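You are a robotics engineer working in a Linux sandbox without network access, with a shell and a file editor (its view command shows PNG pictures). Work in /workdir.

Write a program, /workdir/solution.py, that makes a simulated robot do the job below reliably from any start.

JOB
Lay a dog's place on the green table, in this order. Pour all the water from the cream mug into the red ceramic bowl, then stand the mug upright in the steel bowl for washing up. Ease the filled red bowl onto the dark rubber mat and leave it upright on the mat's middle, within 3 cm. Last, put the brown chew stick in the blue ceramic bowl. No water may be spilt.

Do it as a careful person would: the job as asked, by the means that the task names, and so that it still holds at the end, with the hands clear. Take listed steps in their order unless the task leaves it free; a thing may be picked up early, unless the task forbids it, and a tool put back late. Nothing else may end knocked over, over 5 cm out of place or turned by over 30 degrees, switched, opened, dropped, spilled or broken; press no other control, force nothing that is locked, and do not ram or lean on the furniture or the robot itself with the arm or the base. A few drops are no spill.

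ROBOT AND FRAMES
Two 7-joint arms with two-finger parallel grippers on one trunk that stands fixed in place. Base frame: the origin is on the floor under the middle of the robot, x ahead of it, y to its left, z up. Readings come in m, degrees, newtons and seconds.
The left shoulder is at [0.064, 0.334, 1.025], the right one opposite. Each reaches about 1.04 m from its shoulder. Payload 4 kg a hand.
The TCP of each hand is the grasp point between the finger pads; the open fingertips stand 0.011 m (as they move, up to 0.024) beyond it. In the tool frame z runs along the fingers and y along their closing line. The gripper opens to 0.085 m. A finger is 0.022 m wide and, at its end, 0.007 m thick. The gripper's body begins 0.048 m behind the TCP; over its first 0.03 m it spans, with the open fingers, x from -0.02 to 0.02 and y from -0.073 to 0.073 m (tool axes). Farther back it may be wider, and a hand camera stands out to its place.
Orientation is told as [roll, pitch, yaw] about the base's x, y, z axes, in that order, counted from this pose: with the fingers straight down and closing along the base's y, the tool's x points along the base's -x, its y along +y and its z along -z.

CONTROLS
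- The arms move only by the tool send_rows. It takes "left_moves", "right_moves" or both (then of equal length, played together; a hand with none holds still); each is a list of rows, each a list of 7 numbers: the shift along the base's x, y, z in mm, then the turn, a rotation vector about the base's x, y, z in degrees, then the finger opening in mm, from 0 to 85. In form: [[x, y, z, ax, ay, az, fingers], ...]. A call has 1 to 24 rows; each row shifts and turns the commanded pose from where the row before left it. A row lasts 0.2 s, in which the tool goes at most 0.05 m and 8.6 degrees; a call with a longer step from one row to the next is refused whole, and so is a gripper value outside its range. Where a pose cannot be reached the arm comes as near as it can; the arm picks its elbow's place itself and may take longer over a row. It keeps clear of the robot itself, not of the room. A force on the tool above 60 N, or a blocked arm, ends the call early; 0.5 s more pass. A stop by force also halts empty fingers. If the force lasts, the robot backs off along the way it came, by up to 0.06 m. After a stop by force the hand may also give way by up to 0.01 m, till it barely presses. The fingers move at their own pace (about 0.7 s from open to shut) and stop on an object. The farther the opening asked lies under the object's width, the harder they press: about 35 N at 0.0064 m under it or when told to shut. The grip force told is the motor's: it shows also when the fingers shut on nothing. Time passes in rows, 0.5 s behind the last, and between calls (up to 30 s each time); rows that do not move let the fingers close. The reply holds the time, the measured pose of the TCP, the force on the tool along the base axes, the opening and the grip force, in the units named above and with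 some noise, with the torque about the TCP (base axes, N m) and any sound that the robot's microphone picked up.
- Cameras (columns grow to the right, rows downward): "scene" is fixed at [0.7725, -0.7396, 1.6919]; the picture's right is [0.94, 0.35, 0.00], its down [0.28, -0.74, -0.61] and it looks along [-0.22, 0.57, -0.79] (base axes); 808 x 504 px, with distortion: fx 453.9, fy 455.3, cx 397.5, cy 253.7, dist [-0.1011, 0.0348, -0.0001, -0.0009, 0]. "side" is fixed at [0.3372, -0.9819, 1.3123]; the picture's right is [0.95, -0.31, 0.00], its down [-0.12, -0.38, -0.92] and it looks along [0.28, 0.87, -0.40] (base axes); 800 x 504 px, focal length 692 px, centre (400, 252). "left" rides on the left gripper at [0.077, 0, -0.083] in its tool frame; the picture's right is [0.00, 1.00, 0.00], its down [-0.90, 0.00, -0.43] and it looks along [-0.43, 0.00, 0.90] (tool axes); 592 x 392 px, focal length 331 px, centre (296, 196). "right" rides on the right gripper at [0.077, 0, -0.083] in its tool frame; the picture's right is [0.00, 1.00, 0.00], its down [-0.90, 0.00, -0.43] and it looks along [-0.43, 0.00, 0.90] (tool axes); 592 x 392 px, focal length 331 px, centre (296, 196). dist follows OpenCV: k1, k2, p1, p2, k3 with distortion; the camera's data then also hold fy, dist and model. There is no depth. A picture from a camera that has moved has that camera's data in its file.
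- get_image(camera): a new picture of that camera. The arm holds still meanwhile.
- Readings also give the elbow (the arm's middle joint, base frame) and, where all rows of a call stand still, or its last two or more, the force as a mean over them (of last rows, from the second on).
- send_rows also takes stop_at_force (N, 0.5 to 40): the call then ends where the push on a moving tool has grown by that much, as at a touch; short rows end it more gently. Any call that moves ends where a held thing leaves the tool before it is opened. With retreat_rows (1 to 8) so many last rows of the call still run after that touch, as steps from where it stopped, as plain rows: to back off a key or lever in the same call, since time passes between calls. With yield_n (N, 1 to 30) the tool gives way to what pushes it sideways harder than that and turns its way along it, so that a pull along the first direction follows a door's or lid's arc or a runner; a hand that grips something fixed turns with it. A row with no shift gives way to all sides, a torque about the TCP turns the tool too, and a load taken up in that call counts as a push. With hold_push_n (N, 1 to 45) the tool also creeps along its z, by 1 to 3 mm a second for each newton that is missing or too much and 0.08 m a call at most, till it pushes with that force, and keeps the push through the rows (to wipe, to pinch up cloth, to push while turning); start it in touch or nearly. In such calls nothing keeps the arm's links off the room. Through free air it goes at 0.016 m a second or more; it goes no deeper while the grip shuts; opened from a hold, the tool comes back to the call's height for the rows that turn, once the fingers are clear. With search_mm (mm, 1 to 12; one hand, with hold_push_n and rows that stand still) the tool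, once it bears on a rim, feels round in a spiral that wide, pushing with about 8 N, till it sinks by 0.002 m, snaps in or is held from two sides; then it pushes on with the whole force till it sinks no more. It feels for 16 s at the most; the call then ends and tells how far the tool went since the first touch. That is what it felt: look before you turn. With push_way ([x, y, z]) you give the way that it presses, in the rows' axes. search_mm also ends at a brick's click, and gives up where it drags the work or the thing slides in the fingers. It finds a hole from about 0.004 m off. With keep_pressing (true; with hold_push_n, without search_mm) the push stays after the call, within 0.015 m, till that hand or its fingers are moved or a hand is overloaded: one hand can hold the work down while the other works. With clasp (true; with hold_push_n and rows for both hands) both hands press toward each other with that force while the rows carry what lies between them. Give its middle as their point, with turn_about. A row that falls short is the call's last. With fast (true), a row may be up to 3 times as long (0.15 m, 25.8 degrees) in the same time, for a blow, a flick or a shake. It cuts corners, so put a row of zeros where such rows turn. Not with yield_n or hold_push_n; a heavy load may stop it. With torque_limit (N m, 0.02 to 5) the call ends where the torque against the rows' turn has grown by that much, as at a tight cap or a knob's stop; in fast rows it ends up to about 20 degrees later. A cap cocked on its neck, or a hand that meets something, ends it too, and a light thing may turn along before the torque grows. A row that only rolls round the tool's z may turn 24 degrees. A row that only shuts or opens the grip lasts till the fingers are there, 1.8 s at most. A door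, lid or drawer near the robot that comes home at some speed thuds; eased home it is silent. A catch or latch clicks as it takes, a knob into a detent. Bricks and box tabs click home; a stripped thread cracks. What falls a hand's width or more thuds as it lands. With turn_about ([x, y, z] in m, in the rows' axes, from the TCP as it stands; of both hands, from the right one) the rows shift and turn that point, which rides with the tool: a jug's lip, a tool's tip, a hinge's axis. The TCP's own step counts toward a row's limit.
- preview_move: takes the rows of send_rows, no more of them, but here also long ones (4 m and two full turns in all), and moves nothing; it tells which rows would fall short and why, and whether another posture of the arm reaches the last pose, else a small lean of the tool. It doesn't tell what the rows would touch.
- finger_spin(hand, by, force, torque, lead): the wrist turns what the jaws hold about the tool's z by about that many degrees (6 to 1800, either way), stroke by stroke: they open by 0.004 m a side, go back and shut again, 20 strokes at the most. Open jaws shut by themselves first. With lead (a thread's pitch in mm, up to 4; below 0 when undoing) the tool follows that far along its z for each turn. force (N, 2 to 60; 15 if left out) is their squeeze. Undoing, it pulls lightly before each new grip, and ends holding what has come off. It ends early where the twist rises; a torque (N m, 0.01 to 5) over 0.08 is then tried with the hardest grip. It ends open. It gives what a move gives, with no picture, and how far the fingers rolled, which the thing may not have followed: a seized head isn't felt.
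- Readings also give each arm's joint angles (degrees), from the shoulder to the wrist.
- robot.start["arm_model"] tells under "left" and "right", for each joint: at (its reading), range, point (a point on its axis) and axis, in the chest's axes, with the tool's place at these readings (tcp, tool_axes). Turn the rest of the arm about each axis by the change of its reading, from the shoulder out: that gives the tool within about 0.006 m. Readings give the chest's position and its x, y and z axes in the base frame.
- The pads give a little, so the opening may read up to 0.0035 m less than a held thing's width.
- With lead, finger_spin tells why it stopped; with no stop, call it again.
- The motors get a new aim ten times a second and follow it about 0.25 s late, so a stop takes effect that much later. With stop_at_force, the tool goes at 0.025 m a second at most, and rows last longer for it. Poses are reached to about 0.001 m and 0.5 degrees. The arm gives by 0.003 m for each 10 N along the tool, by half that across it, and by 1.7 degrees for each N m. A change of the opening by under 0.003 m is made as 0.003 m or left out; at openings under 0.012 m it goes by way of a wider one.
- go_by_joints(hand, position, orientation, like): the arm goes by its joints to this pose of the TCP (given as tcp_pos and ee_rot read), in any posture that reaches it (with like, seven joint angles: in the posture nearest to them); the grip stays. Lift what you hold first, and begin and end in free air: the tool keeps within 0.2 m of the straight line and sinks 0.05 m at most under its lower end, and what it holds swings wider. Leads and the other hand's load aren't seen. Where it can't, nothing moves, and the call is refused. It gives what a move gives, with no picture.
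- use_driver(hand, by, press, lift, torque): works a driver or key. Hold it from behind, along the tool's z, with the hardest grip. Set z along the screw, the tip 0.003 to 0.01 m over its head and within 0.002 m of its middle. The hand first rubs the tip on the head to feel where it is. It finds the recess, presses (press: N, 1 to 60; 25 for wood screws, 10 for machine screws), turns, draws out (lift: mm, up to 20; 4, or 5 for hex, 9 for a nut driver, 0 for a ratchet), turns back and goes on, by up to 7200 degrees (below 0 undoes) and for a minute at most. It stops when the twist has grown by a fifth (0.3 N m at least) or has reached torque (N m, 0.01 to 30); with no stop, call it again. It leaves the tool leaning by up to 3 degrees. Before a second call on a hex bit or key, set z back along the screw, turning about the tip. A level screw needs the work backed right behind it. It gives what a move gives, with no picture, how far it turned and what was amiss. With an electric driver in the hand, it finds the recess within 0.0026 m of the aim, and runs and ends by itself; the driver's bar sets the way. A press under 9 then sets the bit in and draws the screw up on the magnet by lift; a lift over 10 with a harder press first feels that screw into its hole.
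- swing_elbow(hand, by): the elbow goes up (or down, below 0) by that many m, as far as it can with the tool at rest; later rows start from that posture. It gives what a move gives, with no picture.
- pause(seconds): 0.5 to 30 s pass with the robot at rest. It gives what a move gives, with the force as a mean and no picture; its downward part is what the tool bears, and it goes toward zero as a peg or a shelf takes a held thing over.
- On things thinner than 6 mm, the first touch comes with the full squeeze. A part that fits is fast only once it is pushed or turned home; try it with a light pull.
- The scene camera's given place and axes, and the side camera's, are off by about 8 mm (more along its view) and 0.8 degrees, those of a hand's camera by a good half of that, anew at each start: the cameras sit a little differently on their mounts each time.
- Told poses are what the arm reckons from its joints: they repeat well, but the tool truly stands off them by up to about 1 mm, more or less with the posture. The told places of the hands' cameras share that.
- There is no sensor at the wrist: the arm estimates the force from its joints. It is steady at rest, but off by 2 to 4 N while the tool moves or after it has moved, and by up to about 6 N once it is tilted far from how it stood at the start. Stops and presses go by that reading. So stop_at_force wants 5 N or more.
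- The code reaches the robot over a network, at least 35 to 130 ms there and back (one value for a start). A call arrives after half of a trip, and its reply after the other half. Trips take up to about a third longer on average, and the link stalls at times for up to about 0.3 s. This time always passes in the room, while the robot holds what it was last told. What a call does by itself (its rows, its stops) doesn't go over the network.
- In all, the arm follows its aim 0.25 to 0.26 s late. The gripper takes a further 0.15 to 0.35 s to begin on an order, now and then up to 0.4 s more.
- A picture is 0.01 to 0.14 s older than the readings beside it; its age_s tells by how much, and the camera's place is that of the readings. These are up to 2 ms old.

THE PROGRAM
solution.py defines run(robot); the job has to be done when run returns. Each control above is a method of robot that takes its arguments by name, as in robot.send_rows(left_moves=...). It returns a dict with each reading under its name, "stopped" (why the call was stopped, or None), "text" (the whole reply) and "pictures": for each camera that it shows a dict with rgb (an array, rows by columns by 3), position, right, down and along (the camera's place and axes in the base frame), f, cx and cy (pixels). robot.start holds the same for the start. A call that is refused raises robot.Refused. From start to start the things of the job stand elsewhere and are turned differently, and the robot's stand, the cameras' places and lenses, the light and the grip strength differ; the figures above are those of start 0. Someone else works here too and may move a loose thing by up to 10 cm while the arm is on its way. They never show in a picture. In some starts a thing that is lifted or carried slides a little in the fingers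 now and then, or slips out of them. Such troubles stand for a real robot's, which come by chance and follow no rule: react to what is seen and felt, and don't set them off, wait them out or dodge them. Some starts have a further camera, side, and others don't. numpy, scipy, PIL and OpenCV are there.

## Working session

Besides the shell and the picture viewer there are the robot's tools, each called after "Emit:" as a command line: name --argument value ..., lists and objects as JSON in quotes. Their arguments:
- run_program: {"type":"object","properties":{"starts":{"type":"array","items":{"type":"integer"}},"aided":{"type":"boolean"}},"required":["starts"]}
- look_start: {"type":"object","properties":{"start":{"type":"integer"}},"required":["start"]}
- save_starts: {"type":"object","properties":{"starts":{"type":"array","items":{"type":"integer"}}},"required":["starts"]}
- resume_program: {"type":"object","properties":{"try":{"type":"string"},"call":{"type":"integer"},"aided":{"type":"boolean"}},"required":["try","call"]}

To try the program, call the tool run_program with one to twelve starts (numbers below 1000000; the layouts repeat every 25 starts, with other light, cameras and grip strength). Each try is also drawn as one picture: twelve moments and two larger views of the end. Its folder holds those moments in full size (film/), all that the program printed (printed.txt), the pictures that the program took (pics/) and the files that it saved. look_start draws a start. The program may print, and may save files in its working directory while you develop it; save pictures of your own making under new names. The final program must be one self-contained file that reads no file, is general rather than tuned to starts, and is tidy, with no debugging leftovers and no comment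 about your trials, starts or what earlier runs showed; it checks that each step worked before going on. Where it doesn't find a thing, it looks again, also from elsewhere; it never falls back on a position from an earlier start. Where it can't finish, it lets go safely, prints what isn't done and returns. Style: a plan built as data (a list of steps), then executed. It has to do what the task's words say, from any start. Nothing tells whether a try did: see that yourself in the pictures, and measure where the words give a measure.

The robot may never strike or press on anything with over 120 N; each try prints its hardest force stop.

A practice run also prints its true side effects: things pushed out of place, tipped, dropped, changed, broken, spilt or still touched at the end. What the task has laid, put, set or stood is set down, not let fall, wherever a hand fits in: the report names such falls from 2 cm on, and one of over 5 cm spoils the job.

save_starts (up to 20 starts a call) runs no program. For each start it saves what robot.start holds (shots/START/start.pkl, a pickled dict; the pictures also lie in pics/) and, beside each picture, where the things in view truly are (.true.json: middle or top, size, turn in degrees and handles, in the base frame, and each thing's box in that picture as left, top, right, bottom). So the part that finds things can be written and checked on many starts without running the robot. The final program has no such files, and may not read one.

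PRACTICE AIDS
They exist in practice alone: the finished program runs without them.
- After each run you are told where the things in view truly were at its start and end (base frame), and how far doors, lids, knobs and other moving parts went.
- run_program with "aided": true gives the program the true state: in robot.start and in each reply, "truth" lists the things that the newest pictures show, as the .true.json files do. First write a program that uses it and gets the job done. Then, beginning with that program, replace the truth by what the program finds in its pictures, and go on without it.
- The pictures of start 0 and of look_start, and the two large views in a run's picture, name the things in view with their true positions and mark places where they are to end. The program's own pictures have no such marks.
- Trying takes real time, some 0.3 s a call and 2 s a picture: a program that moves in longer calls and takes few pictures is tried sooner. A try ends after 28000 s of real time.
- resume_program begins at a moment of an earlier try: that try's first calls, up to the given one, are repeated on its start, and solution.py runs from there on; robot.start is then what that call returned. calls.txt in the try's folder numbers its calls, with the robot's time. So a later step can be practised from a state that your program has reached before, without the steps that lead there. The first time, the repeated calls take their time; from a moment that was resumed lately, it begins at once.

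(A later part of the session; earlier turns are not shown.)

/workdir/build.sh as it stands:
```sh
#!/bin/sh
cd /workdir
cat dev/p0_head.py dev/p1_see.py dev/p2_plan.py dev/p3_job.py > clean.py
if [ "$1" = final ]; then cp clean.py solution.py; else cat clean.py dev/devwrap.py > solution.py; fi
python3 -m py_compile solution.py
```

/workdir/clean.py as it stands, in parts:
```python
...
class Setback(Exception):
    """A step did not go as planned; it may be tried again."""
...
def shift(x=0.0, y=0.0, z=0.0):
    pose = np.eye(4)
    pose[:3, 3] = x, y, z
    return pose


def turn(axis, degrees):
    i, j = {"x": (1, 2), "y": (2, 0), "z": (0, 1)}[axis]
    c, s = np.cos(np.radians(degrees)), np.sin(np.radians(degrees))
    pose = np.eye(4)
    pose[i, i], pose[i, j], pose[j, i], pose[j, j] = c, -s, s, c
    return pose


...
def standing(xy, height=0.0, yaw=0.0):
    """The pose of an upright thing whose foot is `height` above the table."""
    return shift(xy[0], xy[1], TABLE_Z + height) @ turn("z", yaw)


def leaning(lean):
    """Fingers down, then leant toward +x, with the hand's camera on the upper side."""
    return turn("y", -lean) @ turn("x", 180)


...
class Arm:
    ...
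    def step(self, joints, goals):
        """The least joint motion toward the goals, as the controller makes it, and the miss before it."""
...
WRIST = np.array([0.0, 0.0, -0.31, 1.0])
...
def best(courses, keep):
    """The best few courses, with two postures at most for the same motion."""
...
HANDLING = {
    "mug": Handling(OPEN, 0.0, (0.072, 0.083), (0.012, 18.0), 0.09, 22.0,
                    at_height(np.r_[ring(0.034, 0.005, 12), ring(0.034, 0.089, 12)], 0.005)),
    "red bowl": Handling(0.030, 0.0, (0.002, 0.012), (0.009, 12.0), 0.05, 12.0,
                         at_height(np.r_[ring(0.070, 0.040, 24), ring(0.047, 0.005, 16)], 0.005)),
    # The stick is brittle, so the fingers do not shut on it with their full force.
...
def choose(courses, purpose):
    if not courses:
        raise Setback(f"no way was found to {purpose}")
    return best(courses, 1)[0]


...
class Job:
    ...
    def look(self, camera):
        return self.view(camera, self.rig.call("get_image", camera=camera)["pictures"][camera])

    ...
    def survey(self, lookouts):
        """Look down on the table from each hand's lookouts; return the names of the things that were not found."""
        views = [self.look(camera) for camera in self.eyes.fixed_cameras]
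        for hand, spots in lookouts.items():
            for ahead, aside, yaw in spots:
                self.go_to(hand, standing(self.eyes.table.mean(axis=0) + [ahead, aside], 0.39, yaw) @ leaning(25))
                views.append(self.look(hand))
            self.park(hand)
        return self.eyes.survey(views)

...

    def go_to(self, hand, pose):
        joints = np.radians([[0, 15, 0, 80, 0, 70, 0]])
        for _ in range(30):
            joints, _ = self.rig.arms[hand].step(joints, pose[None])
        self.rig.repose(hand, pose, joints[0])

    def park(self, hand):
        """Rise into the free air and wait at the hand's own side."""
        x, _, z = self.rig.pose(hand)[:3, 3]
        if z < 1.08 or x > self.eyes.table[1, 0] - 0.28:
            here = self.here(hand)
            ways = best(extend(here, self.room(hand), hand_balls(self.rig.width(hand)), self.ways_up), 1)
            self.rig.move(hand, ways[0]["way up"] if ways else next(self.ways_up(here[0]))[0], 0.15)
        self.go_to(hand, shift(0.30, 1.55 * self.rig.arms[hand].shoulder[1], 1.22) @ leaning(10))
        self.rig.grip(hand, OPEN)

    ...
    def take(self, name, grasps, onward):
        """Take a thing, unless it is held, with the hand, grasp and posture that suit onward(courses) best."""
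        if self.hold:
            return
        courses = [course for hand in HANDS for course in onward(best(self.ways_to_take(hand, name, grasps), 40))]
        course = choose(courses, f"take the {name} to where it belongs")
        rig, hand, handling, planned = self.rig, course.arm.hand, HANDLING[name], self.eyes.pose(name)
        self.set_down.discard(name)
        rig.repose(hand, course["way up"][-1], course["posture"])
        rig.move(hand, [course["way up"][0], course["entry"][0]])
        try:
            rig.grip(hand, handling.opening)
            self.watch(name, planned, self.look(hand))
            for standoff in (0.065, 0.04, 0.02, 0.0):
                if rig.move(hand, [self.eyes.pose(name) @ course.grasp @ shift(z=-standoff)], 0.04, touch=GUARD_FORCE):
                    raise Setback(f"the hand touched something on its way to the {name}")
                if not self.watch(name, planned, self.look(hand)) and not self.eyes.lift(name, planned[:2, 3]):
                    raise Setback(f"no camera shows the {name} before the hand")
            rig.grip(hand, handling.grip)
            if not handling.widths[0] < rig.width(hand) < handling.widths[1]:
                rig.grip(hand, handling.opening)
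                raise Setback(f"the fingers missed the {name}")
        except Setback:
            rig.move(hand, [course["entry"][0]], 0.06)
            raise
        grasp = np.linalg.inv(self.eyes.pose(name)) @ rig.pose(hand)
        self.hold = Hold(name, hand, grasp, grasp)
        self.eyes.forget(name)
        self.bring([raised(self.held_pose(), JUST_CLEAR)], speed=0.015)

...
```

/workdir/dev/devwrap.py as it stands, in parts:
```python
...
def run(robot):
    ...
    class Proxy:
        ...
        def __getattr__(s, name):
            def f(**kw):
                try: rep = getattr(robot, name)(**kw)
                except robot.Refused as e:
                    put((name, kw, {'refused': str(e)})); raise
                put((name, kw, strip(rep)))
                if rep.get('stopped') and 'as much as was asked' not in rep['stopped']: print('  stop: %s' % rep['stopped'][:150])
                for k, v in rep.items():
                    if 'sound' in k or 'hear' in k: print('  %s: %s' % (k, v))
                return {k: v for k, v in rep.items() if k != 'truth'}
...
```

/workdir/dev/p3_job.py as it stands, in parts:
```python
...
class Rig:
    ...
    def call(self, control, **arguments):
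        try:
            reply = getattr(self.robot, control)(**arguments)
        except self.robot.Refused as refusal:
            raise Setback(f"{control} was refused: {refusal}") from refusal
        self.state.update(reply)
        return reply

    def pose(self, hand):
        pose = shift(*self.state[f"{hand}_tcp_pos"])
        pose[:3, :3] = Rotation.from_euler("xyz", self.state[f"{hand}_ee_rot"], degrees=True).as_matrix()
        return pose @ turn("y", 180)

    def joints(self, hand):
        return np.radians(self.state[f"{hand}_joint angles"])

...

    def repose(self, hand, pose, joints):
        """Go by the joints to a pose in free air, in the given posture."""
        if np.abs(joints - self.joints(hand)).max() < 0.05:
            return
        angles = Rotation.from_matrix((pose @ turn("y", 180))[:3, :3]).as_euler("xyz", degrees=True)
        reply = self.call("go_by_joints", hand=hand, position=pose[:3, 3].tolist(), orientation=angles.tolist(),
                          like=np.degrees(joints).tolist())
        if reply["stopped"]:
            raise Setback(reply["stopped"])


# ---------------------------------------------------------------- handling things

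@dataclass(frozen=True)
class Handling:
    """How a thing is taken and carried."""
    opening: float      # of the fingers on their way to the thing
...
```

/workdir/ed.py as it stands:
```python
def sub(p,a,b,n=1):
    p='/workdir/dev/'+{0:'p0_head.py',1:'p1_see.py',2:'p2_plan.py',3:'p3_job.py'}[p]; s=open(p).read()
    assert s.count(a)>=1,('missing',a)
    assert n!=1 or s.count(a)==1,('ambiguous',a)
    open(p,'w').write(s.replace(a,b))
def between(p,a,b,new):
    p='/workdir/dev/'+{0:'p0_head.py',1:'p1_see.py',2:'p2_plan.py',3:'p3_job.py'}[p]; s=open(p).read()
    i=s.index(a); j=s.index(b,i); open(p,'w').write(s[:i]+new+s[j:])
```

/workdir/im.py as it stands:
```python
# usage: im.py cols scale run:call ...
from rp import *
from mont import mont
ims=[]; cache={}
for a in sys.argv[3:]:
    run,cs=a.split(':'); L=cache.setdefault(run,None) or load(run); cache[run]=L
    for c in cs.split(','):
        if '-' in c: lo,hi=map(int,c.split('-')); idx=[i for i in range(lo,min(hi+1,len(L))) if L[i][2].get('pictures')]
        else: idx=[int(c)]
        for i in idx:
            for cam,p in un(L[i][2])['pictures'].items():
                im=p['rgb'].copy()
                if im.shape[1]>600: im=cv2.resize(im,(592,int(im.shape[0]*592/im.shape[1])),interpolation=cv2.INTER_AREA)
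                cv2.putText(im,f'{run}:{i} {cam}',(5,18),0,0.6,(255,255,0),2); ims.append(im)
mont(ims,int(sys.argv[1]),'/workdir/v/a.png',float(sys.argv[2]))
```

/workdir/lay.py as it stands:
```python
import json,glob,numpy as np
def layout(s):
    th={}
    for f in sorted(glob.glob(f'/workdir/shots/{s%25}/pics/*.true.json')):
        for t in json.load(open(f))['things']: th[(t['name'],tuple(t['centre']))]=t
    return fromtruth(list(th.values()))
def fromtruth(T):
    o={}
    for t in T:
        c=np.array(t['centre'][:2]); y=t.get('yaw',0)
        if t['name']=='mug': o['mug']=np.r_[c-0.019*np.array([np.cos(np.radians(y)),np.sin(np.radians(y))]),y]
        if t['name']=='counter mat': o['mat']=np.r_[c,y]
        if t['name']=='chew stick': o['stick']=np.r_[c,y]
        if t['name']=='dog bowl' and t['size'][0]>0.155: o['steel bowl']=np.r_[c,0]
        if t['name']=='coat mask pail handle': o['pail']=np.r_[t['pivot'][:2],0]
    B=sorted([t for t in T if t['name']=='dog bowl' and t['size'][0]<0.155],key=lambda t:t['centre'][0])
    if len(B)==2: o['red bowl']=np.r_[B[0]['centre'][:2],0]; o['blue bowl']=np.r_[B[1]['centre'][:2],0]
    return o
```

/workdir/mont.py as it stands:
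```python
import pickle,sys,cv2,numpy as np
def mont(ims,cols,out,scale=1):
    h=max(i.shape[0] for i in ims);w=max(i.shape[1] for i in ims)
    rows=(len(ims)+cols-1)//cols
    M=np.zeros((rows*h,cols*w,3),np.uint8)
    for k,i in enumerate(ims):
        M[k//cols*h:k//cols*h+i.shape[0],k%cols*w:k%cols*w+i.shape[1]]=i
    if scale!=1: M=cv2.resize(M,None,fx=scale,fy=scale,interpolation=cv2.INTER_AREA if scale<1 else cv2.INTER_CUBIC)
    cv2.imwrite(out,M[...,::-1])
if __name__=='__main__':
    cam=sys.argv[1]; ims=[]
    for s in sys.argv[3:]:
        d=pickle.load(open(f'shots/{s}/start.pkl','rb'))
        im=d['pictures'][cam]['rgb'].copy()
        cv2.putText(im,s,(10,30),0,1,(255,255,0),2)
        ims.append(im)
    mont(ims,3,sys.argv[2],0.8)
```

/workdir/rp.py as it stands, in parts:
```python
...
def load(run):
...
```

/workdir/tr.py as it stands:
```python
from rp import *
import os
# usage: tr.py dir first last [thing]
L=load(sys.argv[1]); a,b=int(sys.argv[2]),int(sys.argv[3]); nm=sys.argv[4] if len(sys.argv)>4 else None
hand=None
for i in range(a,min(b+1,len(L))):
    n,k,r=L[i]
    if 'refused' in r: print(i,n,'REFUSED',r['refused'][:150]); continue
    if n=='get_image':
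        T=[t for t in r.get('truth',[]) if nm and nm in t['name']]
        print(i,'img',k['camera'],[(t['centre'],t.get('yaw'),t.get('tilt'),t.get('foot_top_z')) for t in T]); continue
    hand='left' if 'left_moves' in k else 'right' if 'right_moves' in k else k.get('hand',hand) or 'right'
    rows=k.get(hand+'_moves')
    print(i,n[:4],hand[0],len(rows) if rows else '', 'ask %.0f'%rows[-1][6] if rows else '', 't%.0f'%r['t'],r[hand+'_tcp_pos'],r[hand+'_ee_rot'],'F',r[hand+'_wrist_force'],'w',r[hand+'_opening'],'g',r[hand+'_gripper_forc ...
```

View /workdir/runs/013_start5/film.png

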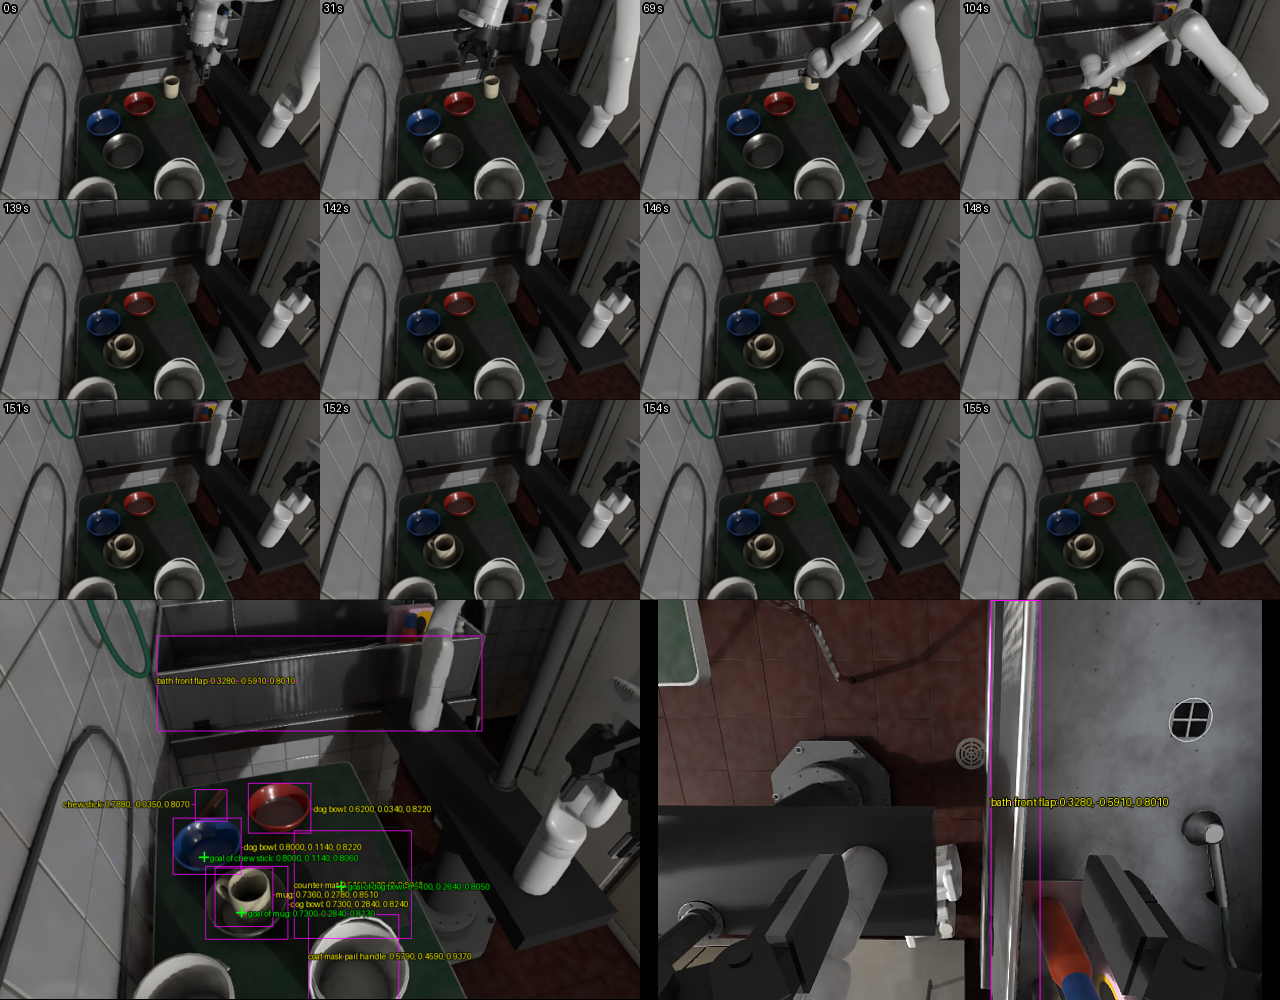

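```bash
cd /workdir && python3 tr.py 13_5 14 64 mug | cut -c1-170; python3 - <<'E'
from rp import *
L=load('13_5')
print(L[63][2]['text'])
E
```

```text
14 go_b l   t38 [0.2989, 0.5194, 1.2205] [0.2, 10.4, 180.0] F [1.9, 0.5, -1.5] w 0.0851 g 0.1 
15 go_b l   t51 [0.4492, 0.0411, 1.16] [0.3, 45.0, 81.3] F [-1.1, -0.3, 1.0] w 0.0851 g 0.1 
16 send l 9 ask 85 t53 [0.4497, 0.0406, 0.9439] [-0.2, 45.2, 80.9] F [-1.9, -0.9, 1.2] w 0.0851 g 0.0 
17 img left [([0.432, -0.045, 0.847], -115.0, 0, [0.799, 0.894])]
18 send l 8 ask 85 t56 [0.4464, 0.0165, 0.9197] [-0.2, 45.1, 80.9] F [-2.4, 0.6, 0.0] w 0.0851 g 0.0 
19 img left [([0.432, -0.045, 0.847], -115.0, 0, [0.799, 0.894])]
20 send l 7 ask 85 t58 [0.4437, -0.0007, 0.9006] [0.4, 44.6, 81.3] F [-0.6, 0.0, -0.3] w 0.0851 g 0.1 
21 img left [([0.432, -0.045, 0.847], -115.0, 0, [0.799, 0.894])]
22 send l 6 ask 85 t60 [0.4413, -0.0155, 0.8868] [0.0, 45.0, 80.9] F [-1.3, 0.2, 0.6] w 0.0851 g 0.1 
23 img left [([0.432, -0.045, 0.847], -115.0, 0, [0.799, 0.894])]
24 send l 6 ask 85 t63 [0.4394, -0.0291, 0.8732] [-0.1, 45.0, 80.8] F [-0.3, 0.4, 0.4] w 0.0851 g 0.1 
25 img left [([0.432, -0.045, 0.847], -115.0, 0, [0.799, 0.894])]
26 send l 1 ask 0 t65 [0.4393, -0.0283, 0.8733] [-0.1, 45.0, 80.9] F [0.0, 0.9, 0.4] w 0.079 g 39.7 
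27 send l 8 ask 0 t67 [0.4393, -0.028, 0.886] [-0.1, 45.0, 80.9] F [-0.5, -2.2, -3.7] w 0.079 g 39.1 
28 img left [([0.432, -0.045, 0.859], -115.0, 0, [0.812, 0.907])]
29 send l 6 ask 0 t69 [0.4395, -0.0291, 0.9356] [-0.1, 45.0, 80.8] F [-1.3, -1.7, -5.1] w 0.0787 g 38.2 
30 img left [([0.431, -0.045, 0.908], -118.0, 0, [0.861, 0.956])]
31 img scene [([0.431, -0.045, 0.908], -118.0, 0, [0.861, 0.956])]
32 send l 12 ask 0 t72 [0.5705, 0.0629, 0.9358] [-0.1, 45.1, 100.8] F [-1.1, -2.0, -4.9] w 0.0787 g 38.4 
33 img left [([0.568, 0.045, 0.908], -98.0, 0, [0.861, 0.956])]
34 send l 14 ask 0 t76 [0.5596, 0.0422, 0.9475] [24.4, 22.9, 136.1] F [-2.6, -1.4, -5.0] w 0.0787 g 39.0 
35 img left [([0.549, 0.027, 0.921], -79.0, 30, [0.851, 0.991])]
36 send l 13 ask 0 t80 [0.5599, 0.032, 0.9434] [33.4, 10.2, 148.8] F [-1.3, -1.8, -3.7] w 0.0787 g 38.2 
37 img left [([0.546, 0.015, 0.92], -72.0, 45, [0.846, 0.994])]
38 send l 13 ask 0 t83 [0.5678, 0.0225, 0.9347] [41.3, -2.4, 160.4] F [-1.7, 0.3, -4.0] w 0.0787 g 38.2 
39 img left [([0.551, 0.002, 0.916], -66.0, 60, [0.842, 0.989])]
40 send l 11 ask 0 t87 [0.5744, 0.0174, 0.9233] [48.6, -12.3, 167.4] F [-2.1, -1.1, -3.5] w 0.0787 g 38.3 
41 img left [([0.558, -0.007, 0.909], -62.0, 72, [0.841, 0.978])]
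42 send l 11 ask 0 t90 [0.5845, 0.0134, 0.9124] [55.7, -22.4, 173.6] F [-3.0, -1.8, -4.1] w 0.0787 g 38.6 
43 img left [([0.57, -0.014, 0.904], -58.0, 85, [0.843, 0.966])]
44 send l 12 ask 0 t93 [0.597, 0.0165, 0.9162] [65.7, -33.8, 178.1] F [-3.5, -0.5, -3.8] w 0.0787 g 38.5 
45 img left [([0.585, -0.014, 0.915], -54.0, 99, [0.851, 0.979])]
46 send l 12 ask 0 t97 [0.6059, 0.0214, 0.919] [79.1, -44.1, 179.5] F [-3.1, -3.3, -2.9] w 0.0787 g 38.1 
47 img left [([0.6, -0.01, 0.925], -50.0, 113, [0.853, 0.996])]
48 img scene [([0.6, -0.01, 0.925], -50.0, 113, [0.853, 0.996])]
49 paus l   t100 [0.6058, 0.0213, 0.9189] [79.0, -44.1, 179.5] F [-3.1, -3.3, -2.9] w 0.0787 g 38.4 
50 send l 15 ask 0 t104 [0.5687, 0.0265, 0.9362] [40.2, -0.1, 157.1] F [-0.8, -0.6, -4.0] w 0.0787 g 38.2 
51 img left [([0.552, 0.006, 0.916], -68.0, 58, [0.843, 0.99])]
52 send l 15 ask 0 t108 [0.5728, 0.0613, 0.9347] [0.3, 43.9, 101.1] F [-0.7, -1.1, -3.8] w 0.0787 g 38.3 
53 img left [([0.57, 0.044, 0.907], -98.0, 1, [0.858, 0.956])]
54 img left [([0.57, 0.044, 0.907], -98.0, 1, [0.858, 0.956])]
55 send l 12 ask 0 t111 [0.6144, 0.1764, 0.9342] [0.3, 43.8, 138.6] F [2.5, -4.4, -3.6] w 0.0787 g 38.3 
56 img left [([0.623, 0.161, 0.907], -60.0, 1, [0.858, 0.956])]
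57 send l 12 ask 0 t115 [0.6579, 0.2917, 0.9346] [0.2, 43.8, 176.2] F [2.2, -2.0, -4.5] w 0.0783 g 36.2 
58 img left [([0.675, 0.284, 0.906], -25.0, 2, [0.857, 0.956])]
59 send l 7 ask 0 t117 [0.7268, 0.2877, 0.9344] [0.2, 43.8, 176.2] F [3.5, -2.9, -4.1] w 0.0779 g 35.5 
60 img left [([0.743, 0.279, 0.906], -27.0, 2, [0.857, 0.955])]
61 img scene [([0.743, 0.279, 0.906], -27.0, 2, [0.857, 0.956])]
62 send l 13 ask 0 t121 [0.7269, 0.2874, 0.8867] [0.7, 43.4, 176.5] F [1.8, -2.0, -3.2] w 0.0775 g 34.3 
63 send l 13 ask 0 t123 [0.7266, 0.2873, 0.8867] [0.7, 43.8, 176.3] F [1.1, -1.8, -3.5] w 0.0775 g 33.4 stopped in row 6 (left hand): 
64 send l 1 ask 85 t124 [0.7267, 0.2873, 0.8869] [0.7, 43.8, 176.4] F [1.4, -2.1, -2.1] w 0.0851 g 0.0 
t: 123.1
left_tcp_pos: [0.7266, 0.2873, 0.8867]
left_ee_rot: [0.7, 43.8, 176.3]
left_wrist_force: [1.1, -1.8, -3.5]
left_moment: [0.19, 0.06, 0.2]
left_opening: 0.0775
left_gripper_force: 33.4
left_joint angles: [12.0, 38.2, 13.1, 104.2, -126.3, 9.9, 122.6]
left_elbow: [0.3171, 0.2809, 1.3548]
right_tcp_pos: [0.3, -0.5184, 1.2201]
right_ee_rot: [0.0, 10.0, -179.7]
right_wrist_force: [-1.4, -0.8, -0.3]
right_moment: [0.33, -0.25, -0.07]
right_opening: 0.0851
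right_gripper_force: 0.1
right_joint angles: [-22.3, -6.2, 19.7, 80.9, -4.6, 97.5, 41.3]
right_elbow: [0.0179, -0.3188, 1.443]
left joints allow a turn about the tool's z of: [150.0, -350.0]
chest position: [-0.0, 0.0, 1.0249]
chest axes: [[1.0, 0.0, 0.0], [0.0, 1.0, 0.0], [0.0, 0.0, 1.0]]
stopped in row 6 (left hand): the force on the tool changed by as much as was asked; the commanded pose now lies on the row's line, as far along as the tool got
```

```bash
cd /workdir && python3 im.py 3 0.9 13_5:28,54,56,58,60,61
```

```text
(no output)
```

View /workdir/v/a.png

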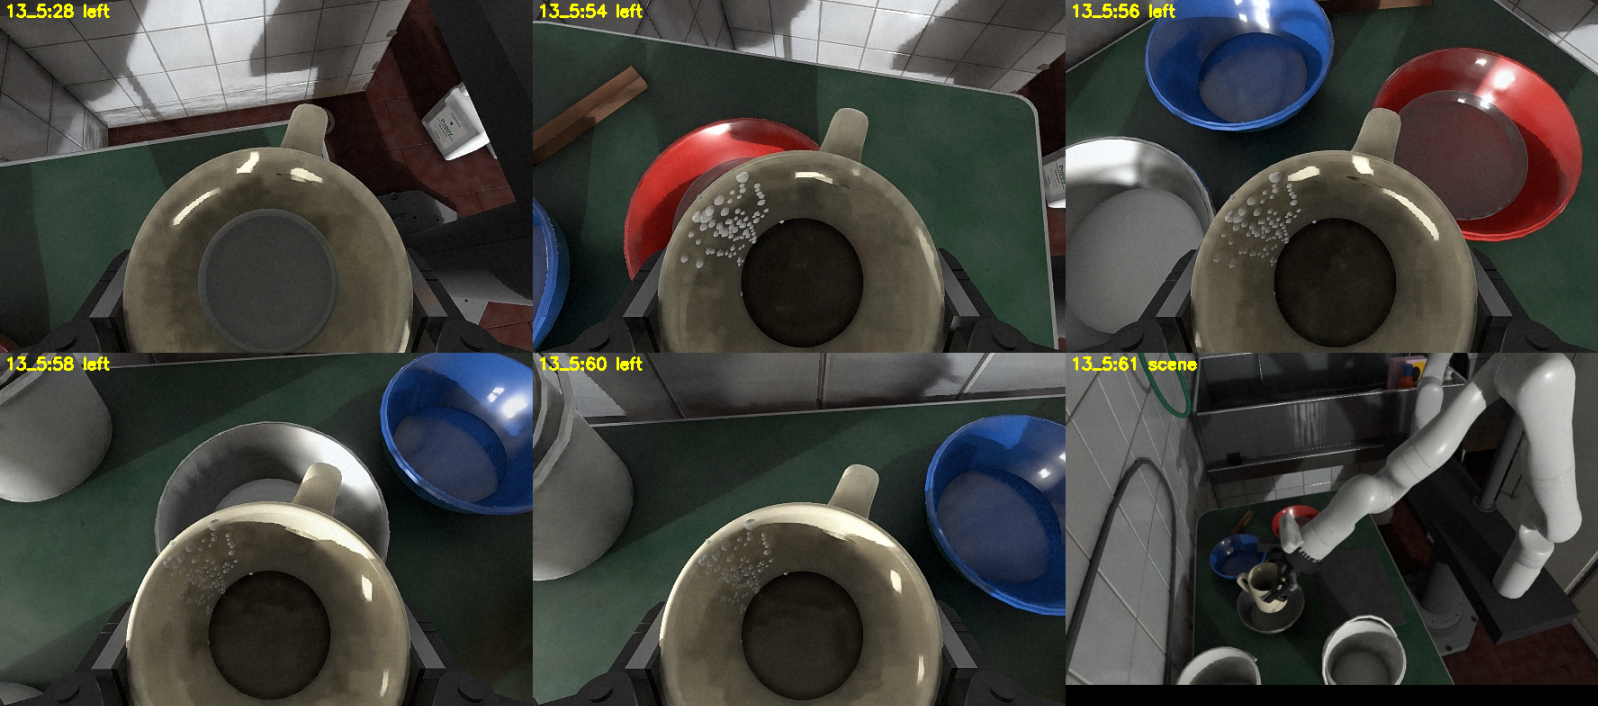

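```bash
cd /workdir && cat ed.py && python3 - <<'E'
from ed import *
between(3,'    def repose(self, hand, pose, joints):','# ---------------------------------------------------------------- handling things','''    def repose(self, hand, pose, joints):
        """Go by the joints to a pose in free air, in the given posture; tell whether there was a way."""
        if np.abs(joints - self.joints(hand)).max() < 0.05:
            return True
        angles = Rotation.from_matrix((pose @ turn("y", 180))[:3, :3]).as_euler("xyz", degrees=True)
        try:
            reply = self.call("go_by_joints", hand=hand, position=pose[:3, 3].tolist(), orientation=angles.tolist(),
                              like=np.degrees(joints).tolist())
        except Setback:
            return False
        if reply["stopped"]:
            raise Setback(reply["stopped"])
        return True


''')
E
grep -n "handling things" -B4 -A3 dev/p3_job.py
```

```text
def sub(p,a,b,n=1):
    p='/workdir/dev/'+{0:'p0_head.py',1:'p1_see.py',2:'p2_plan.py',3:'p3_job.py'}[p]; s=open(p).read()
    assert s.count(a)>=1,('missing',a)
    assert n!=1 or s.count(a)==1,('ambiguous',a)
    open(p,'w').write(s.replace(a,b))
def between(p,a,b,new):
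    p='/workdir/dev/'+{0:'p0_head.py',1:'p1_see.py',2:'p2_plan.py',3:'p3_job.py'}[p]; s=open(p).read()
    i=s.index(a); j=s.index(b,i); open(p,'w').write(s[:i]+new+s[j:])
82-            raise Setback(reply["stopped"])
83-        return True
84-
85-
86:# ---------------------------------------------------------------- handling things
87-
88-@dataclass(frozen=True)
89-class Handling:
```

```bash
cd /workdir && python3 - <<'E'
from ed import *
sub(3,'''                self.go_to(hand, standing(self.eyes.table.mean(axis=0) + [ahead, aside], 0.39, yaw) @ leaning(25))
                views.append(self.look(hand))
''','''                if self.go_near(hand, standing(self.eyes.table.mean(axis=0) + [ahead, aside], 0.39, yaw) @ leaning(25)):
                    views.append(self.look(hand))
''')
between(3,'    def go_to(self, hand, pose):','    def park(self, hand):','''    def go_near(self, hand, pose):
        """Go to a pose in free air, or as near as the arm comes without stretching; tell whether there was a way."""
        arm = self.rig.arms[hand]
        *away, above = (pose @ WRIST)[:3] - arm.shoulder
        excess = max(0.0, 1 - np.sqrt(0.70 ** 2 - above ** 2) / np.hypot(*away))
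        pose = shift(*(-excess * np.array(away))) @ pose
        joints = np.radians([[0, 15, 0, 80, 0, 70, 0]])
        for _ in range(30):
            joints, _ = arm.step(joints, pose[None])
        return self.rig.repose(hand, pose, joints[0])

''')
sub(3,'self.go_to(hand, shift(0.30','self.go_near(hand, shift(0.30')
sub(3,'''        course = choose(courses, f"take the {name} to where it belongs")
        rig, hand, handling, planned = self.rig, course.arm.hand, HANDLING[name], self.eyes.pose(name)
        self.set_down.discard(name)
        rig.repose(hand, course["way up"][-1], course["posture"])
''','''        for course in best(courses, 8):
            if self.rig.repose(course.arm.hand, course["way up"][-1], course["posture"]):
                break
        else:
            raise Setback(f"no way was found to take the {name} to where it belongs")
        rig, hand, handling, planned = self.rig, course.arm.hand, HANDLING[name], self.eyes.pose(name)
        self.set_down.discard(name)
''')
E
./build.sh; sed -i 's/if rep.get(.stopped.) and .as much as was asked. not in rep\[.stopped.\]: print/if rep.get("stopped") and "as much as was asked" not in rep["stopped"]: print/' dev/devwrap.py; sed -i "s/put((name, kw, {'refused': str(e)})); raise/put((name, kw, {'refused': str(e)})); print('  refused %s: %s' % (name, str(e)[:60])); raise/" dev/devwrap.py; ./build.sh; python3 tr.py 13_6 76 154 | grep -v img | cut -c1-150
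```

```text
76 go_b l   t158 [0.2999, 0.5181, 1.2206] [-0.1, 10.1, 180.0] F [2.6, 1.0, 1.2] w 0.0851 g 0.1 
77 go_b r   t164 [0.6526, -0.2745, 1.0897] [-16.3, 0.0, 169.9] F [0.2, 0.1, 0.4] w 0.0851 g 0.0 
78 send r 7 ask 85 t166 [0.6513, -0.2743, 0.9415] [-16.7, -0.1, 170.0] F [0.4, 0.4, 0.6] w 0.0851 g 0.0 
79 send r 1 ask 30 t168 [0.6519, -0.2747, 0.942] [-16.7, -0.1, 170.0] F [-0.3, 0.1, 0.2] w 0.03 g 0.1 
81 send r 8 ask 30 t170 [0.6531, -0.2648, 0.9083] [-16.7, -0.1, 170.0] F [1.7, 0.3, -0.7] w 0.03 g 0.0 
83 send r 7 ask 30 t172 [0.6549, -0.2577, 0.8846] [-16.2, 0.0, 170.0] F [2.0, 0.8, 1.4] w 0.03 g 0.1 
85 send r 6 ask 30 t175 [0.656, -0.2518, 0.8647] [-16.2, 0.0, 170.0] F [2.0, 0.0, 0.9] w 0.03 g 0.1 
87 send r 6 ask 30 t177 [0.6575, -0.2467, 0.8463] [-16.6, 0.3, 170.0] F [0.3, -1.3, -0.5] w 0.03 g 0.0 
89 send r 1 ask 0 t178 [0.6575, -0.2468, 0.8461] [-16.7, 0.0, 169.9] F [2.4, -0.3, -0.2] w 0.0026 g 37.3 
90 send r 8 ask 0 t181 [0.6577, -0.2467, 0.8583] [-16.9, 0.0, 170.0] F [0.8, -0.8, -4.9] w 0.0026 g 36.5 
92 send r 16 ask 0 t185 [0.6044, -0.1307, 0.8582] [-16.9, -1.1, 170.0] F [-0.2, -0.3, -3.5] w 0.0026 g 36.7 
96 send r 16 ask 0 t189 [0.5507, -0.0153, 0.8577] [-16.8, -1.9, 170.3] F [0.9, -0.2, -4.7] w 0.0026 g 36.2 
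99 send r 12 ask 0 t192 [0.5504, -0.0152, 0.848] [-17.3, -1.3, 170.4] F [0.2, 0.5, -2.3] w 0.0026 g 36.6 stopped in row 11 (right hand)
100 send r 1 ask 30 t194 [0.5514, -0.0145, 0.8482] [-16.9, -1.7, 170.1] F [0.0, -0.4, 1.9] w 0.03 g 0.0 
101 send r 12 ask 30 t197 [0.5495, -0.0439, 0.9443] [-17.0, -1.6, 170.0] F [1.7, -1.2, 0.7] w 0.03 g 0.0 
102 send r 8 ask 30 t199 [0.5487, -0.0441, 1.089] [-16.9, -1.6, 170.1] F [0.4, -1.6, 0.2] w 0.03 g 0.1 
103 go_b r   t204 [0.2999, -0.5057, 1.2202] [-0.1, 10.0, 179.8] F [1.8, 1.0, -0.2] w 0.03 g 0.1 
104 send r 1 ask 85 t206 [0.2997, -0.506, 1.2202] [-0.1, 10.0, 179.8] F [1.7, 0.8, -0.3] w 0.0851 g 0.1 
107 go_b r   t211 [0.6598, -0.1425, 1.1896] [0.0, 25.0, 155.1] F [2.3, 0.5, -1.0] w 0.0851 g 0.0 
109 go_b r   t216 [0.6601, -0.0829, 1.1897] [0.2, 25.0, -135.0] F [1.3, 0.5, -1.1] w 0.0851 g 0.0 
111 go_b r   t219 [0.2997, -0.5059, 1.2199] [-0.1, 10.0, 179.9] F [1.5, 1.1, -0.2] w 0.0851 g 0.1 
112 go_b l   t224 [0.6604, 0.1275, 1.1896] [-0.1, 24.9, -155.2] F [1.4, 1.5, -1.0] w 0.0851 g 0.0 
114 go_b l   t228 [0.6597, -0.0027, 1.1899] [0.0, 24.8, 134.8] F [2.0, 1.4, -1.2] w 0.0851 g 0.0 
116 go_b l   t231 [0.2996, 0.5183, 1.2197] [0.1, 10.1, -180.0] F [2.8, 0.7, 0.0] w 0.0851 g 0.2 
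117 go_b r   t245 [0.6832, -0.3045, 1.1604] [9.2, 29.8, -135.4] F [0.8, 1.7, 2.7] w 0.0851 g 0.0 
118 send r 11 ask 85 t247 [0.8434, -0.3046, 0.9136] [9.2, 29.8, -135.4] F [0.4, 1.4, 0.4] w 0.0851 g 0.1 
119 send r 1 ask 32 t249 [0.8437, -0.3049, 0.9138] [9.2, 29.8, -135.4] F [0.8, 0.9, 0.0] w 0.032 g 0.1 
121 send r 8 ask 32 t252 [0.8585, -0.296, 0.8835] [9.2, 29.8, -135.4] F [0.4, 0.3, 1.3] w 0.032 g 0.1 
123 send r 6 ask 32 t254 [0.8695, -0.2918, 0.8632] [8.9, 29.4, -135.1] F [1.2, -0.5, 0.6] w 0.032 g 0.1 
125 send r 6 ask 32 t256 [0.878, -0.2862, 0.8453] [9.7, 29.4, -134.7] F [1.9, 1.0, 1.5] w 0.032 g 0.0 
127 send r 6 ask 32 t259 [0.8882, -0.2809, 0.8287] [9.2, 29.8, -135.4] F [1.8, 0.6, 1.2] w 0.032 g 0.1 
129 send r 1 ask 11 t260 [0.8883, -0.2818, 0.8286] [9.2, 29.7, -135.4] F [1.7, 0.9, 0.7] w 0.0152 g 18.6 
130 send r 8 ask 11 t262 [0.8884, -0.2819, 0.8413] [9.2, 29.7, -135.4] F [0.4, 1.1, -1.3] w 0.0152 g 18.1 
132 send r 6 ask 11 t264 [0.888, -0.2819, 0.8912] [9.2, 29.7, -135.4] F [1.7, 0.8, 0.5] w 0.0152 g 18.6 
134 send r 9 ask 11 t268 [0.8773, -0.1382, 0.8913] [9.3, 29.7, -135.3] F [0.2, 0.5, 1.5] w 0.0145 g 20.4 
136 send r 11 ask 11 t271 [0.8777, -0.1392, 0.8549] [9.2, 29.7, -135.4] F [1.4, 1.5, 0.4] w 0.0145 g 16.8 
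137 send r 12 ask 11 t274 [0.8777, -0.1387, 0.8442] [9.1, 30.0, -135.5] F [0.1, -0.5, 4.4] w 0.0145 g 16.0 
138 send r 1 ask 32 t275 [0.8774, -0.1386, 0.8441] [9.2, 30.0, -135.5] F [2.1, 1.5, 1.0] w 0.0317 g 0.0 
139 send r 12 ask 32 t278 [0.8305, -0.1607, 0.9261] [9.2, 30.0, -135.5] F [0.6, 1.2, 1.0] w 0.0317 g 0.1 
140 send r 12 ask 32 t281 [0.683, -0.1604, 1.09] [9.0, 30.0, -135.6] F [2.7, 0.4, 0.2] w 0.0317 g 0.1 
141 go_b r   t296 [0.3006, -0.5058, 1.2199] [0.0, 10.0, 179.9] F [1.1, -0.1, 1.0] w 0.0317 g 0.1 
142 send r 1 ask 85 t297 [0.3006, -0.5058, 1.2199] [0.0, 10.0, 179.9] F [1.0, 0.1, 1.0] w 0.0851 g 0.0 
145 go_b r   t302 [0.6598, -0.1447, 1.1897] [0.2, 25.1, 155.3] F [1.8, 0.4, -0.7] w 0.0851 g 0.1 
147 go_b r   t307 [0.6595, -0.0853, 1.1905] [0.1, 24.8, -134.9] F [0.3, -1.3, 1.7] w 0.0851 g 0.0 
149 go_b r   t310 [0.2995, -0.5064, 1.2203] [0.1, 10.1, -179.8] F [2.1, 0.0, 1.2] w 0.0851 g 0.1 
150 go_b l   t315 [0.6602, 0.1251, 1.1897] [-0.3, 25.0, -155.3] F [2.6, 1.2, -0.2] w 0.0851 g 0.0 
152 go_b l   t319 [0.6601, -0.0045, 1.19] [0.1, 25.1, 135.3] F [2.4, 1.5, -0.1] w 0.0851 g 0.1 
154 go_b l   t322 [0.2996, 0.5184, 1.22] [0.3, 9.9, 179.9] F [2.3, 1.3, 0.7] w 0.0851 g 0.1 
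```

View /workdir/runs/013_start6/film.png

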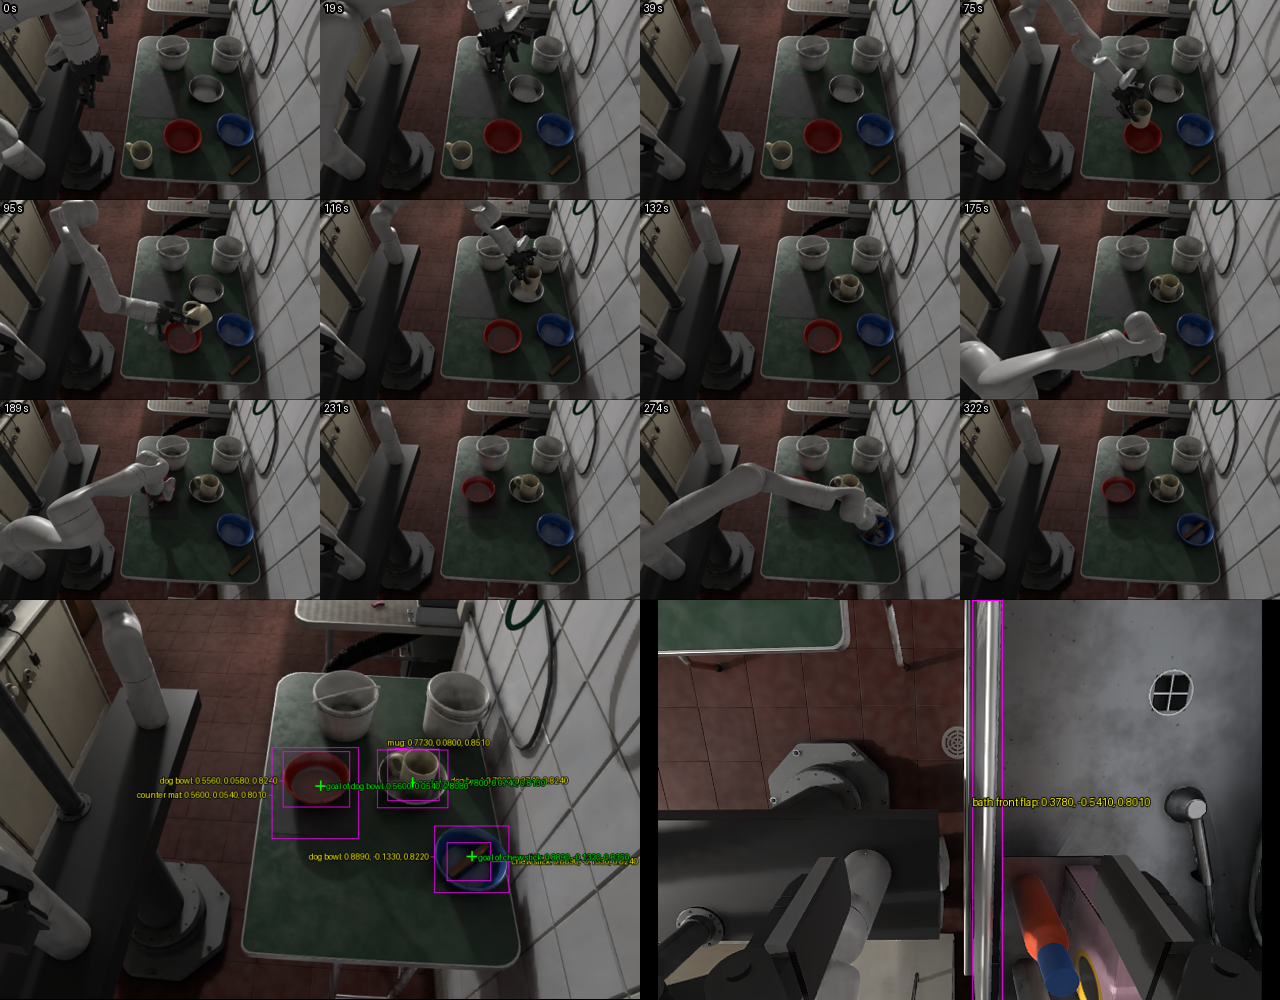

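Emit:
run_program --starts '[5,0,3,7]' --aided true

```text
start 5: the program ran to its end; ended at 331 s after 155 calls; force stops 0; side effects: none; picture: runs/014_start5/film.png
truly, at the start (base frame, m): mug middle [0.432, -0.045, 0.847], turned -115.0 degrees; dog bowl middle [0.62, 0.034, 0.822], turned 180.0 degrees; dog bowl middle [0.73, 0.284, 0.824], turned 180.0 degrees; counter mat middle [0.51, 0.264, 0.801], turned -90.0 degrees; chew stick middle [0.788, -0.035, 0.807], turned 54.0 degrees; dog bowl middle [0.8, 0.114, 0.822], turned 180.0 degrees; coat mask pail handle middle [0.579, 0.459, 0.937], turned to 42.3 degrees (shut -100.0, open 100.0); coat mask pail middle [0.565, 0.494, 0.856], turned -158.0 degrees; folding grooming table middle [0.648, 0.284, 0.4], turned 180.0 degrees
truly, at the end (base frame, m): mug middle [0.735, 0.274, 0.851], turned -92.0 degrees; dog bowl middle [0.51, 0.269, 0.824], turned -175.0 degrees; dog bowl middle [0.73, 0.284, 0.824], turned 180.0 degrees; counter mat middle [0.51, 0.264, 0.801], turned -90.0 degrees; chew stick middle [0.802, 0.114, 0.825], turned 39.0 degrees; dog bowl middle [0.801, 0.114, 0.822], turned -180.0 degrees; coat mask pail handle middle [0.579, 0.459, 0.937], turned to 42.3 degrees (shut -100.0, open 100.0); bath front flap middle [0.328, -0.591, 0.801], turned to -0.0 degrees (shut 0.0, open 88.0)
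truly, parts that move: coat mask pail handle turns from -100 (shut) to 100 (open) degrees: 42.3 at the start, 42.3 to 42.3 on the way, 42.3 at the end; bath front flap turns from 0 (shut) to 88 (open) degrees: -0 at the start, -0 to -0 on the way, -0 at the end; coat balm pail handle turns from -100 (shut) to 100 (open) degrees: 100 at the start, 100 to 100 on the way, 100 at the end
[0] look  [14] pour  [54] stand [63] look  [77] ease  [97]   slide red bowl 6.3 mm 0.7 deg
[101] look  [116] put t [139] look  [155] the d real 790 s, cpu 26 s, 279 MB

start 0: the program ran to its end; ended at 318 s after 154 calls; force stops 0; side effects: none; picture: runs/014_start0/film.png
truly, at the start (base frame, m): mug middle [0.488, -0.396, 0.847], turned -39.0 degrees; dog bowl middle [0.67, -0.305, 0.822], turned 180.0 degrees; dog bowl middle [0.78, -0.055, 0.824], turned 180.0 degrees; counter mat middle [0.56, -0.075, 0.801], turned -90.0 degrees; chew stick middle [0.912, -0.417, 0.807], turned -149.0 degrees; dog bowl middle [0.891, -0.257, 0.822], turned 70.0 degrees; coat mask pail handle middle [0.629, 0.12, 0.937], turned to 42.3 degrees (shut -100.0, open 100.0); bath front flap middle [0.378, -0.591, 0.801], turned to -0.0 degrees (shut 0.0, open 88.0)
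truly, at the end (base frame, m): mug middle [0.796, -0.054, 0.851], turned 7.0 degrees; dog bowl middle [0.561, -0.075, 0.824], turned -176.0 degrees; dog bowl middle [0.78, -0.055, 0.824], turned 180.0 degrees; counter mat middle [0.56, -0.075, 0.801], turned -90.0 degrees; chew stick middle [0.891, -0.257, 0.825], turned -147.0 degrees; dog bowl middle [0.891, -0.257, 0.822], turned 70.0 degrees; bath front flap middle [0.378, -0.591, 0.801], turned to -0.0 degrees (shut 0.0, open 88.0)
truly, parts that move: coat mask pail handle turns from -100 (shut) to 100 (open) degrees: 42.3 at the start, 42.3 to 42.3 on the way, 42.3 at the end; bath front flap turns from 0 (shut) to 88 (open) degrees: -0 at the start, -0 to -0 on the way, -0 at the end; coat balm pail handle turns from -100 (shut) to 100 (open) degrees: 100 at the start, 100 to 100 on the way, 100 at the end
[0] look  [14] pour  [55] stand [64] look  [66]   refused go_by_joints: it found no way there; nothing moved
[78] ease  [93]   slide red bowl 3.2 mm 1.0 deg
[101] look  [116] put t [139] look  [154] the d real 786 s, cpu 23 s, 288 MB

start 3: the program ran to its end; ended at 316 s after 154 calls; force stops 0; side effects: none; picture: runs/014_start3/film.png
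truly, at the start (base frame, m): mug middle [0.482, -0.279, 0.847], turned 21.0 degrees; dog bowl middle [0.67, -0.201, 0.822], turned 180.0 degrees; dog bowl middle [0.821, 0.044, 0.824], turned 5.0 degrees; counter mat middle [0.56, 0.029, 0.801], turned -90.0 degrees; chew stick middle [0.876, -0.269, 0.807], turned 2.0 degrees; dog bowl middle [0.857, -0.144, 0.822], turned -174.0 degrees; coat mask pail handle middle [0.629, 0.224, 0.937], turned to 42.3 degrees (shut -100.0, open 100.0); coat mask pail middle [0.615, 0.259, 0.856], turned -158.0 degrees; folding grooming table middle [0.698, 0.049, 0.4], turned 180.0 degrees
truly, at the end (base frame, m): mug middle [0.833, 0.048, 0.851], turned 19.0 degrees; dog bowl middle [0.561, 0.031, 0.824], turned -175.0 degrees; dog bowl middle [0.821, 0.044, 0.824], turned 5.0 degrees; counter mat middle [0.56, 0.029, 0.801], turned -90.0 degrees; chew stick middle [0.856, -0.144, 0.824], turned 2.0 degrees; dog bowl middle [0.857, -0.144, 0.822], turned -174.0 degrees; bath front flap middle [0.378, -0.591, 0.801], turned to -0.0 degrees (shut 0.0, open 88.0)
truly, parts that move: coat mask pail handle turns from -100 (shut) to 100 (open) degrees: 42.3 at the start, 42.3 to 42.3 on the way, 42.3 at the end; bath front flap turns from 0 (shut) to 88 (open) degrees: -0 at the start, -0 to -0 on the way, -0 at the end; coat balm pail handle turns from -100 (shut) to 100 (open) degrees: 100 at the start, 100 to 100 on the way, 100 at the end
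[0] look  [14] pour  [47]   slide mug 3.9 mm 0.6 deg
[51]   slide mug 4.4 mm 0.3 deg
[54] stand [63] look  [77] ease  [92]   slide red bowl 6.9 mm 1.5 deg
[101] look  [116] put t [139] look  [154] the d real 779 s, cpu 26 s, 292 MB

start 7: the program ran to its end; ended at 366 s after 177 calls; force stops 0; side effects: none; picture: runs/014_start7/film.png
truly, at the start (base frame, m): mug middle [0.441, -0.283, 0.847], turned 15.0 degrees; dog bowl middle [0.62, -0.186, 0.822], turned 180.0 degrees; dog bowl middle [0.702, 0.062, 0.824], turned -94.0 degrees; counter mat middle [0.51, 0.044, 0.801], turned -90.0 degrees; chew stick middle [0.82, -0.254, 0.807], turned -167.0 degrees; dog bowl middle [0.862, -0.127, 0.822], turned 8.0 degrees; coat mask pail handle middle [0.579, 0.239, 0.937], turned to 42.3 degrees (shut -100.0, open 100.0); coat mask pail middle [0.565, 0.274, 0.856], turned -158.0 degrees
truly, at the end (base frame, m): mug middle [0.713, 0.069, 0.851], turned 34.0 degrees; dog bowl middle [0.512, 0.045, 0.824], turned -176.0 degrees; dog bowl middle [0.702, 0.062, 0.824], turned -94.0 degrees; counter mat middle [0.51, 0.044, 0.801], turned -90.0 degrees; chew stick middle [0.862, -0.127, 0.825], turned -166.0 degrees; dog bowl middle [0.862, -0.127, 0.822], turned 8.0 degrees; bath front flap middle [0.328, -0.591, 0.801], turned to -0.0 degrees (shut 0.0, open 88.0)
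truly, parts that move: coat mask pail handle turns from -100 (shut) to 100 (open) degrees: 42.3 at the start, 42.3 to 42.3 on the way, 42.3 at the end; bath front flap turns from 0 (shut) to 88 (open) degrees: -0 at the start, -0 to -0 on the way, -0 at the end; coat balm pail handle turns from -100 (shut) to 100 (open) degrees: 100 at the start, 100 to 100 on the way, 100 at the end
[0] look  [14] pour  [46]   slide mug 3.5 mm 0.7 deg
[52]   slide mug 4.7 mm 0.6 deg
[55] stand [64] look  [78] ease  [93]   slide red bowl 4.0 mm 0.8 deg
[101] look  [116] put t [124]   setback: the stick has been moved
[124] look  [139] put t [162] look  [177] the d real 837 s, cpu 28 s, 291 MB
```

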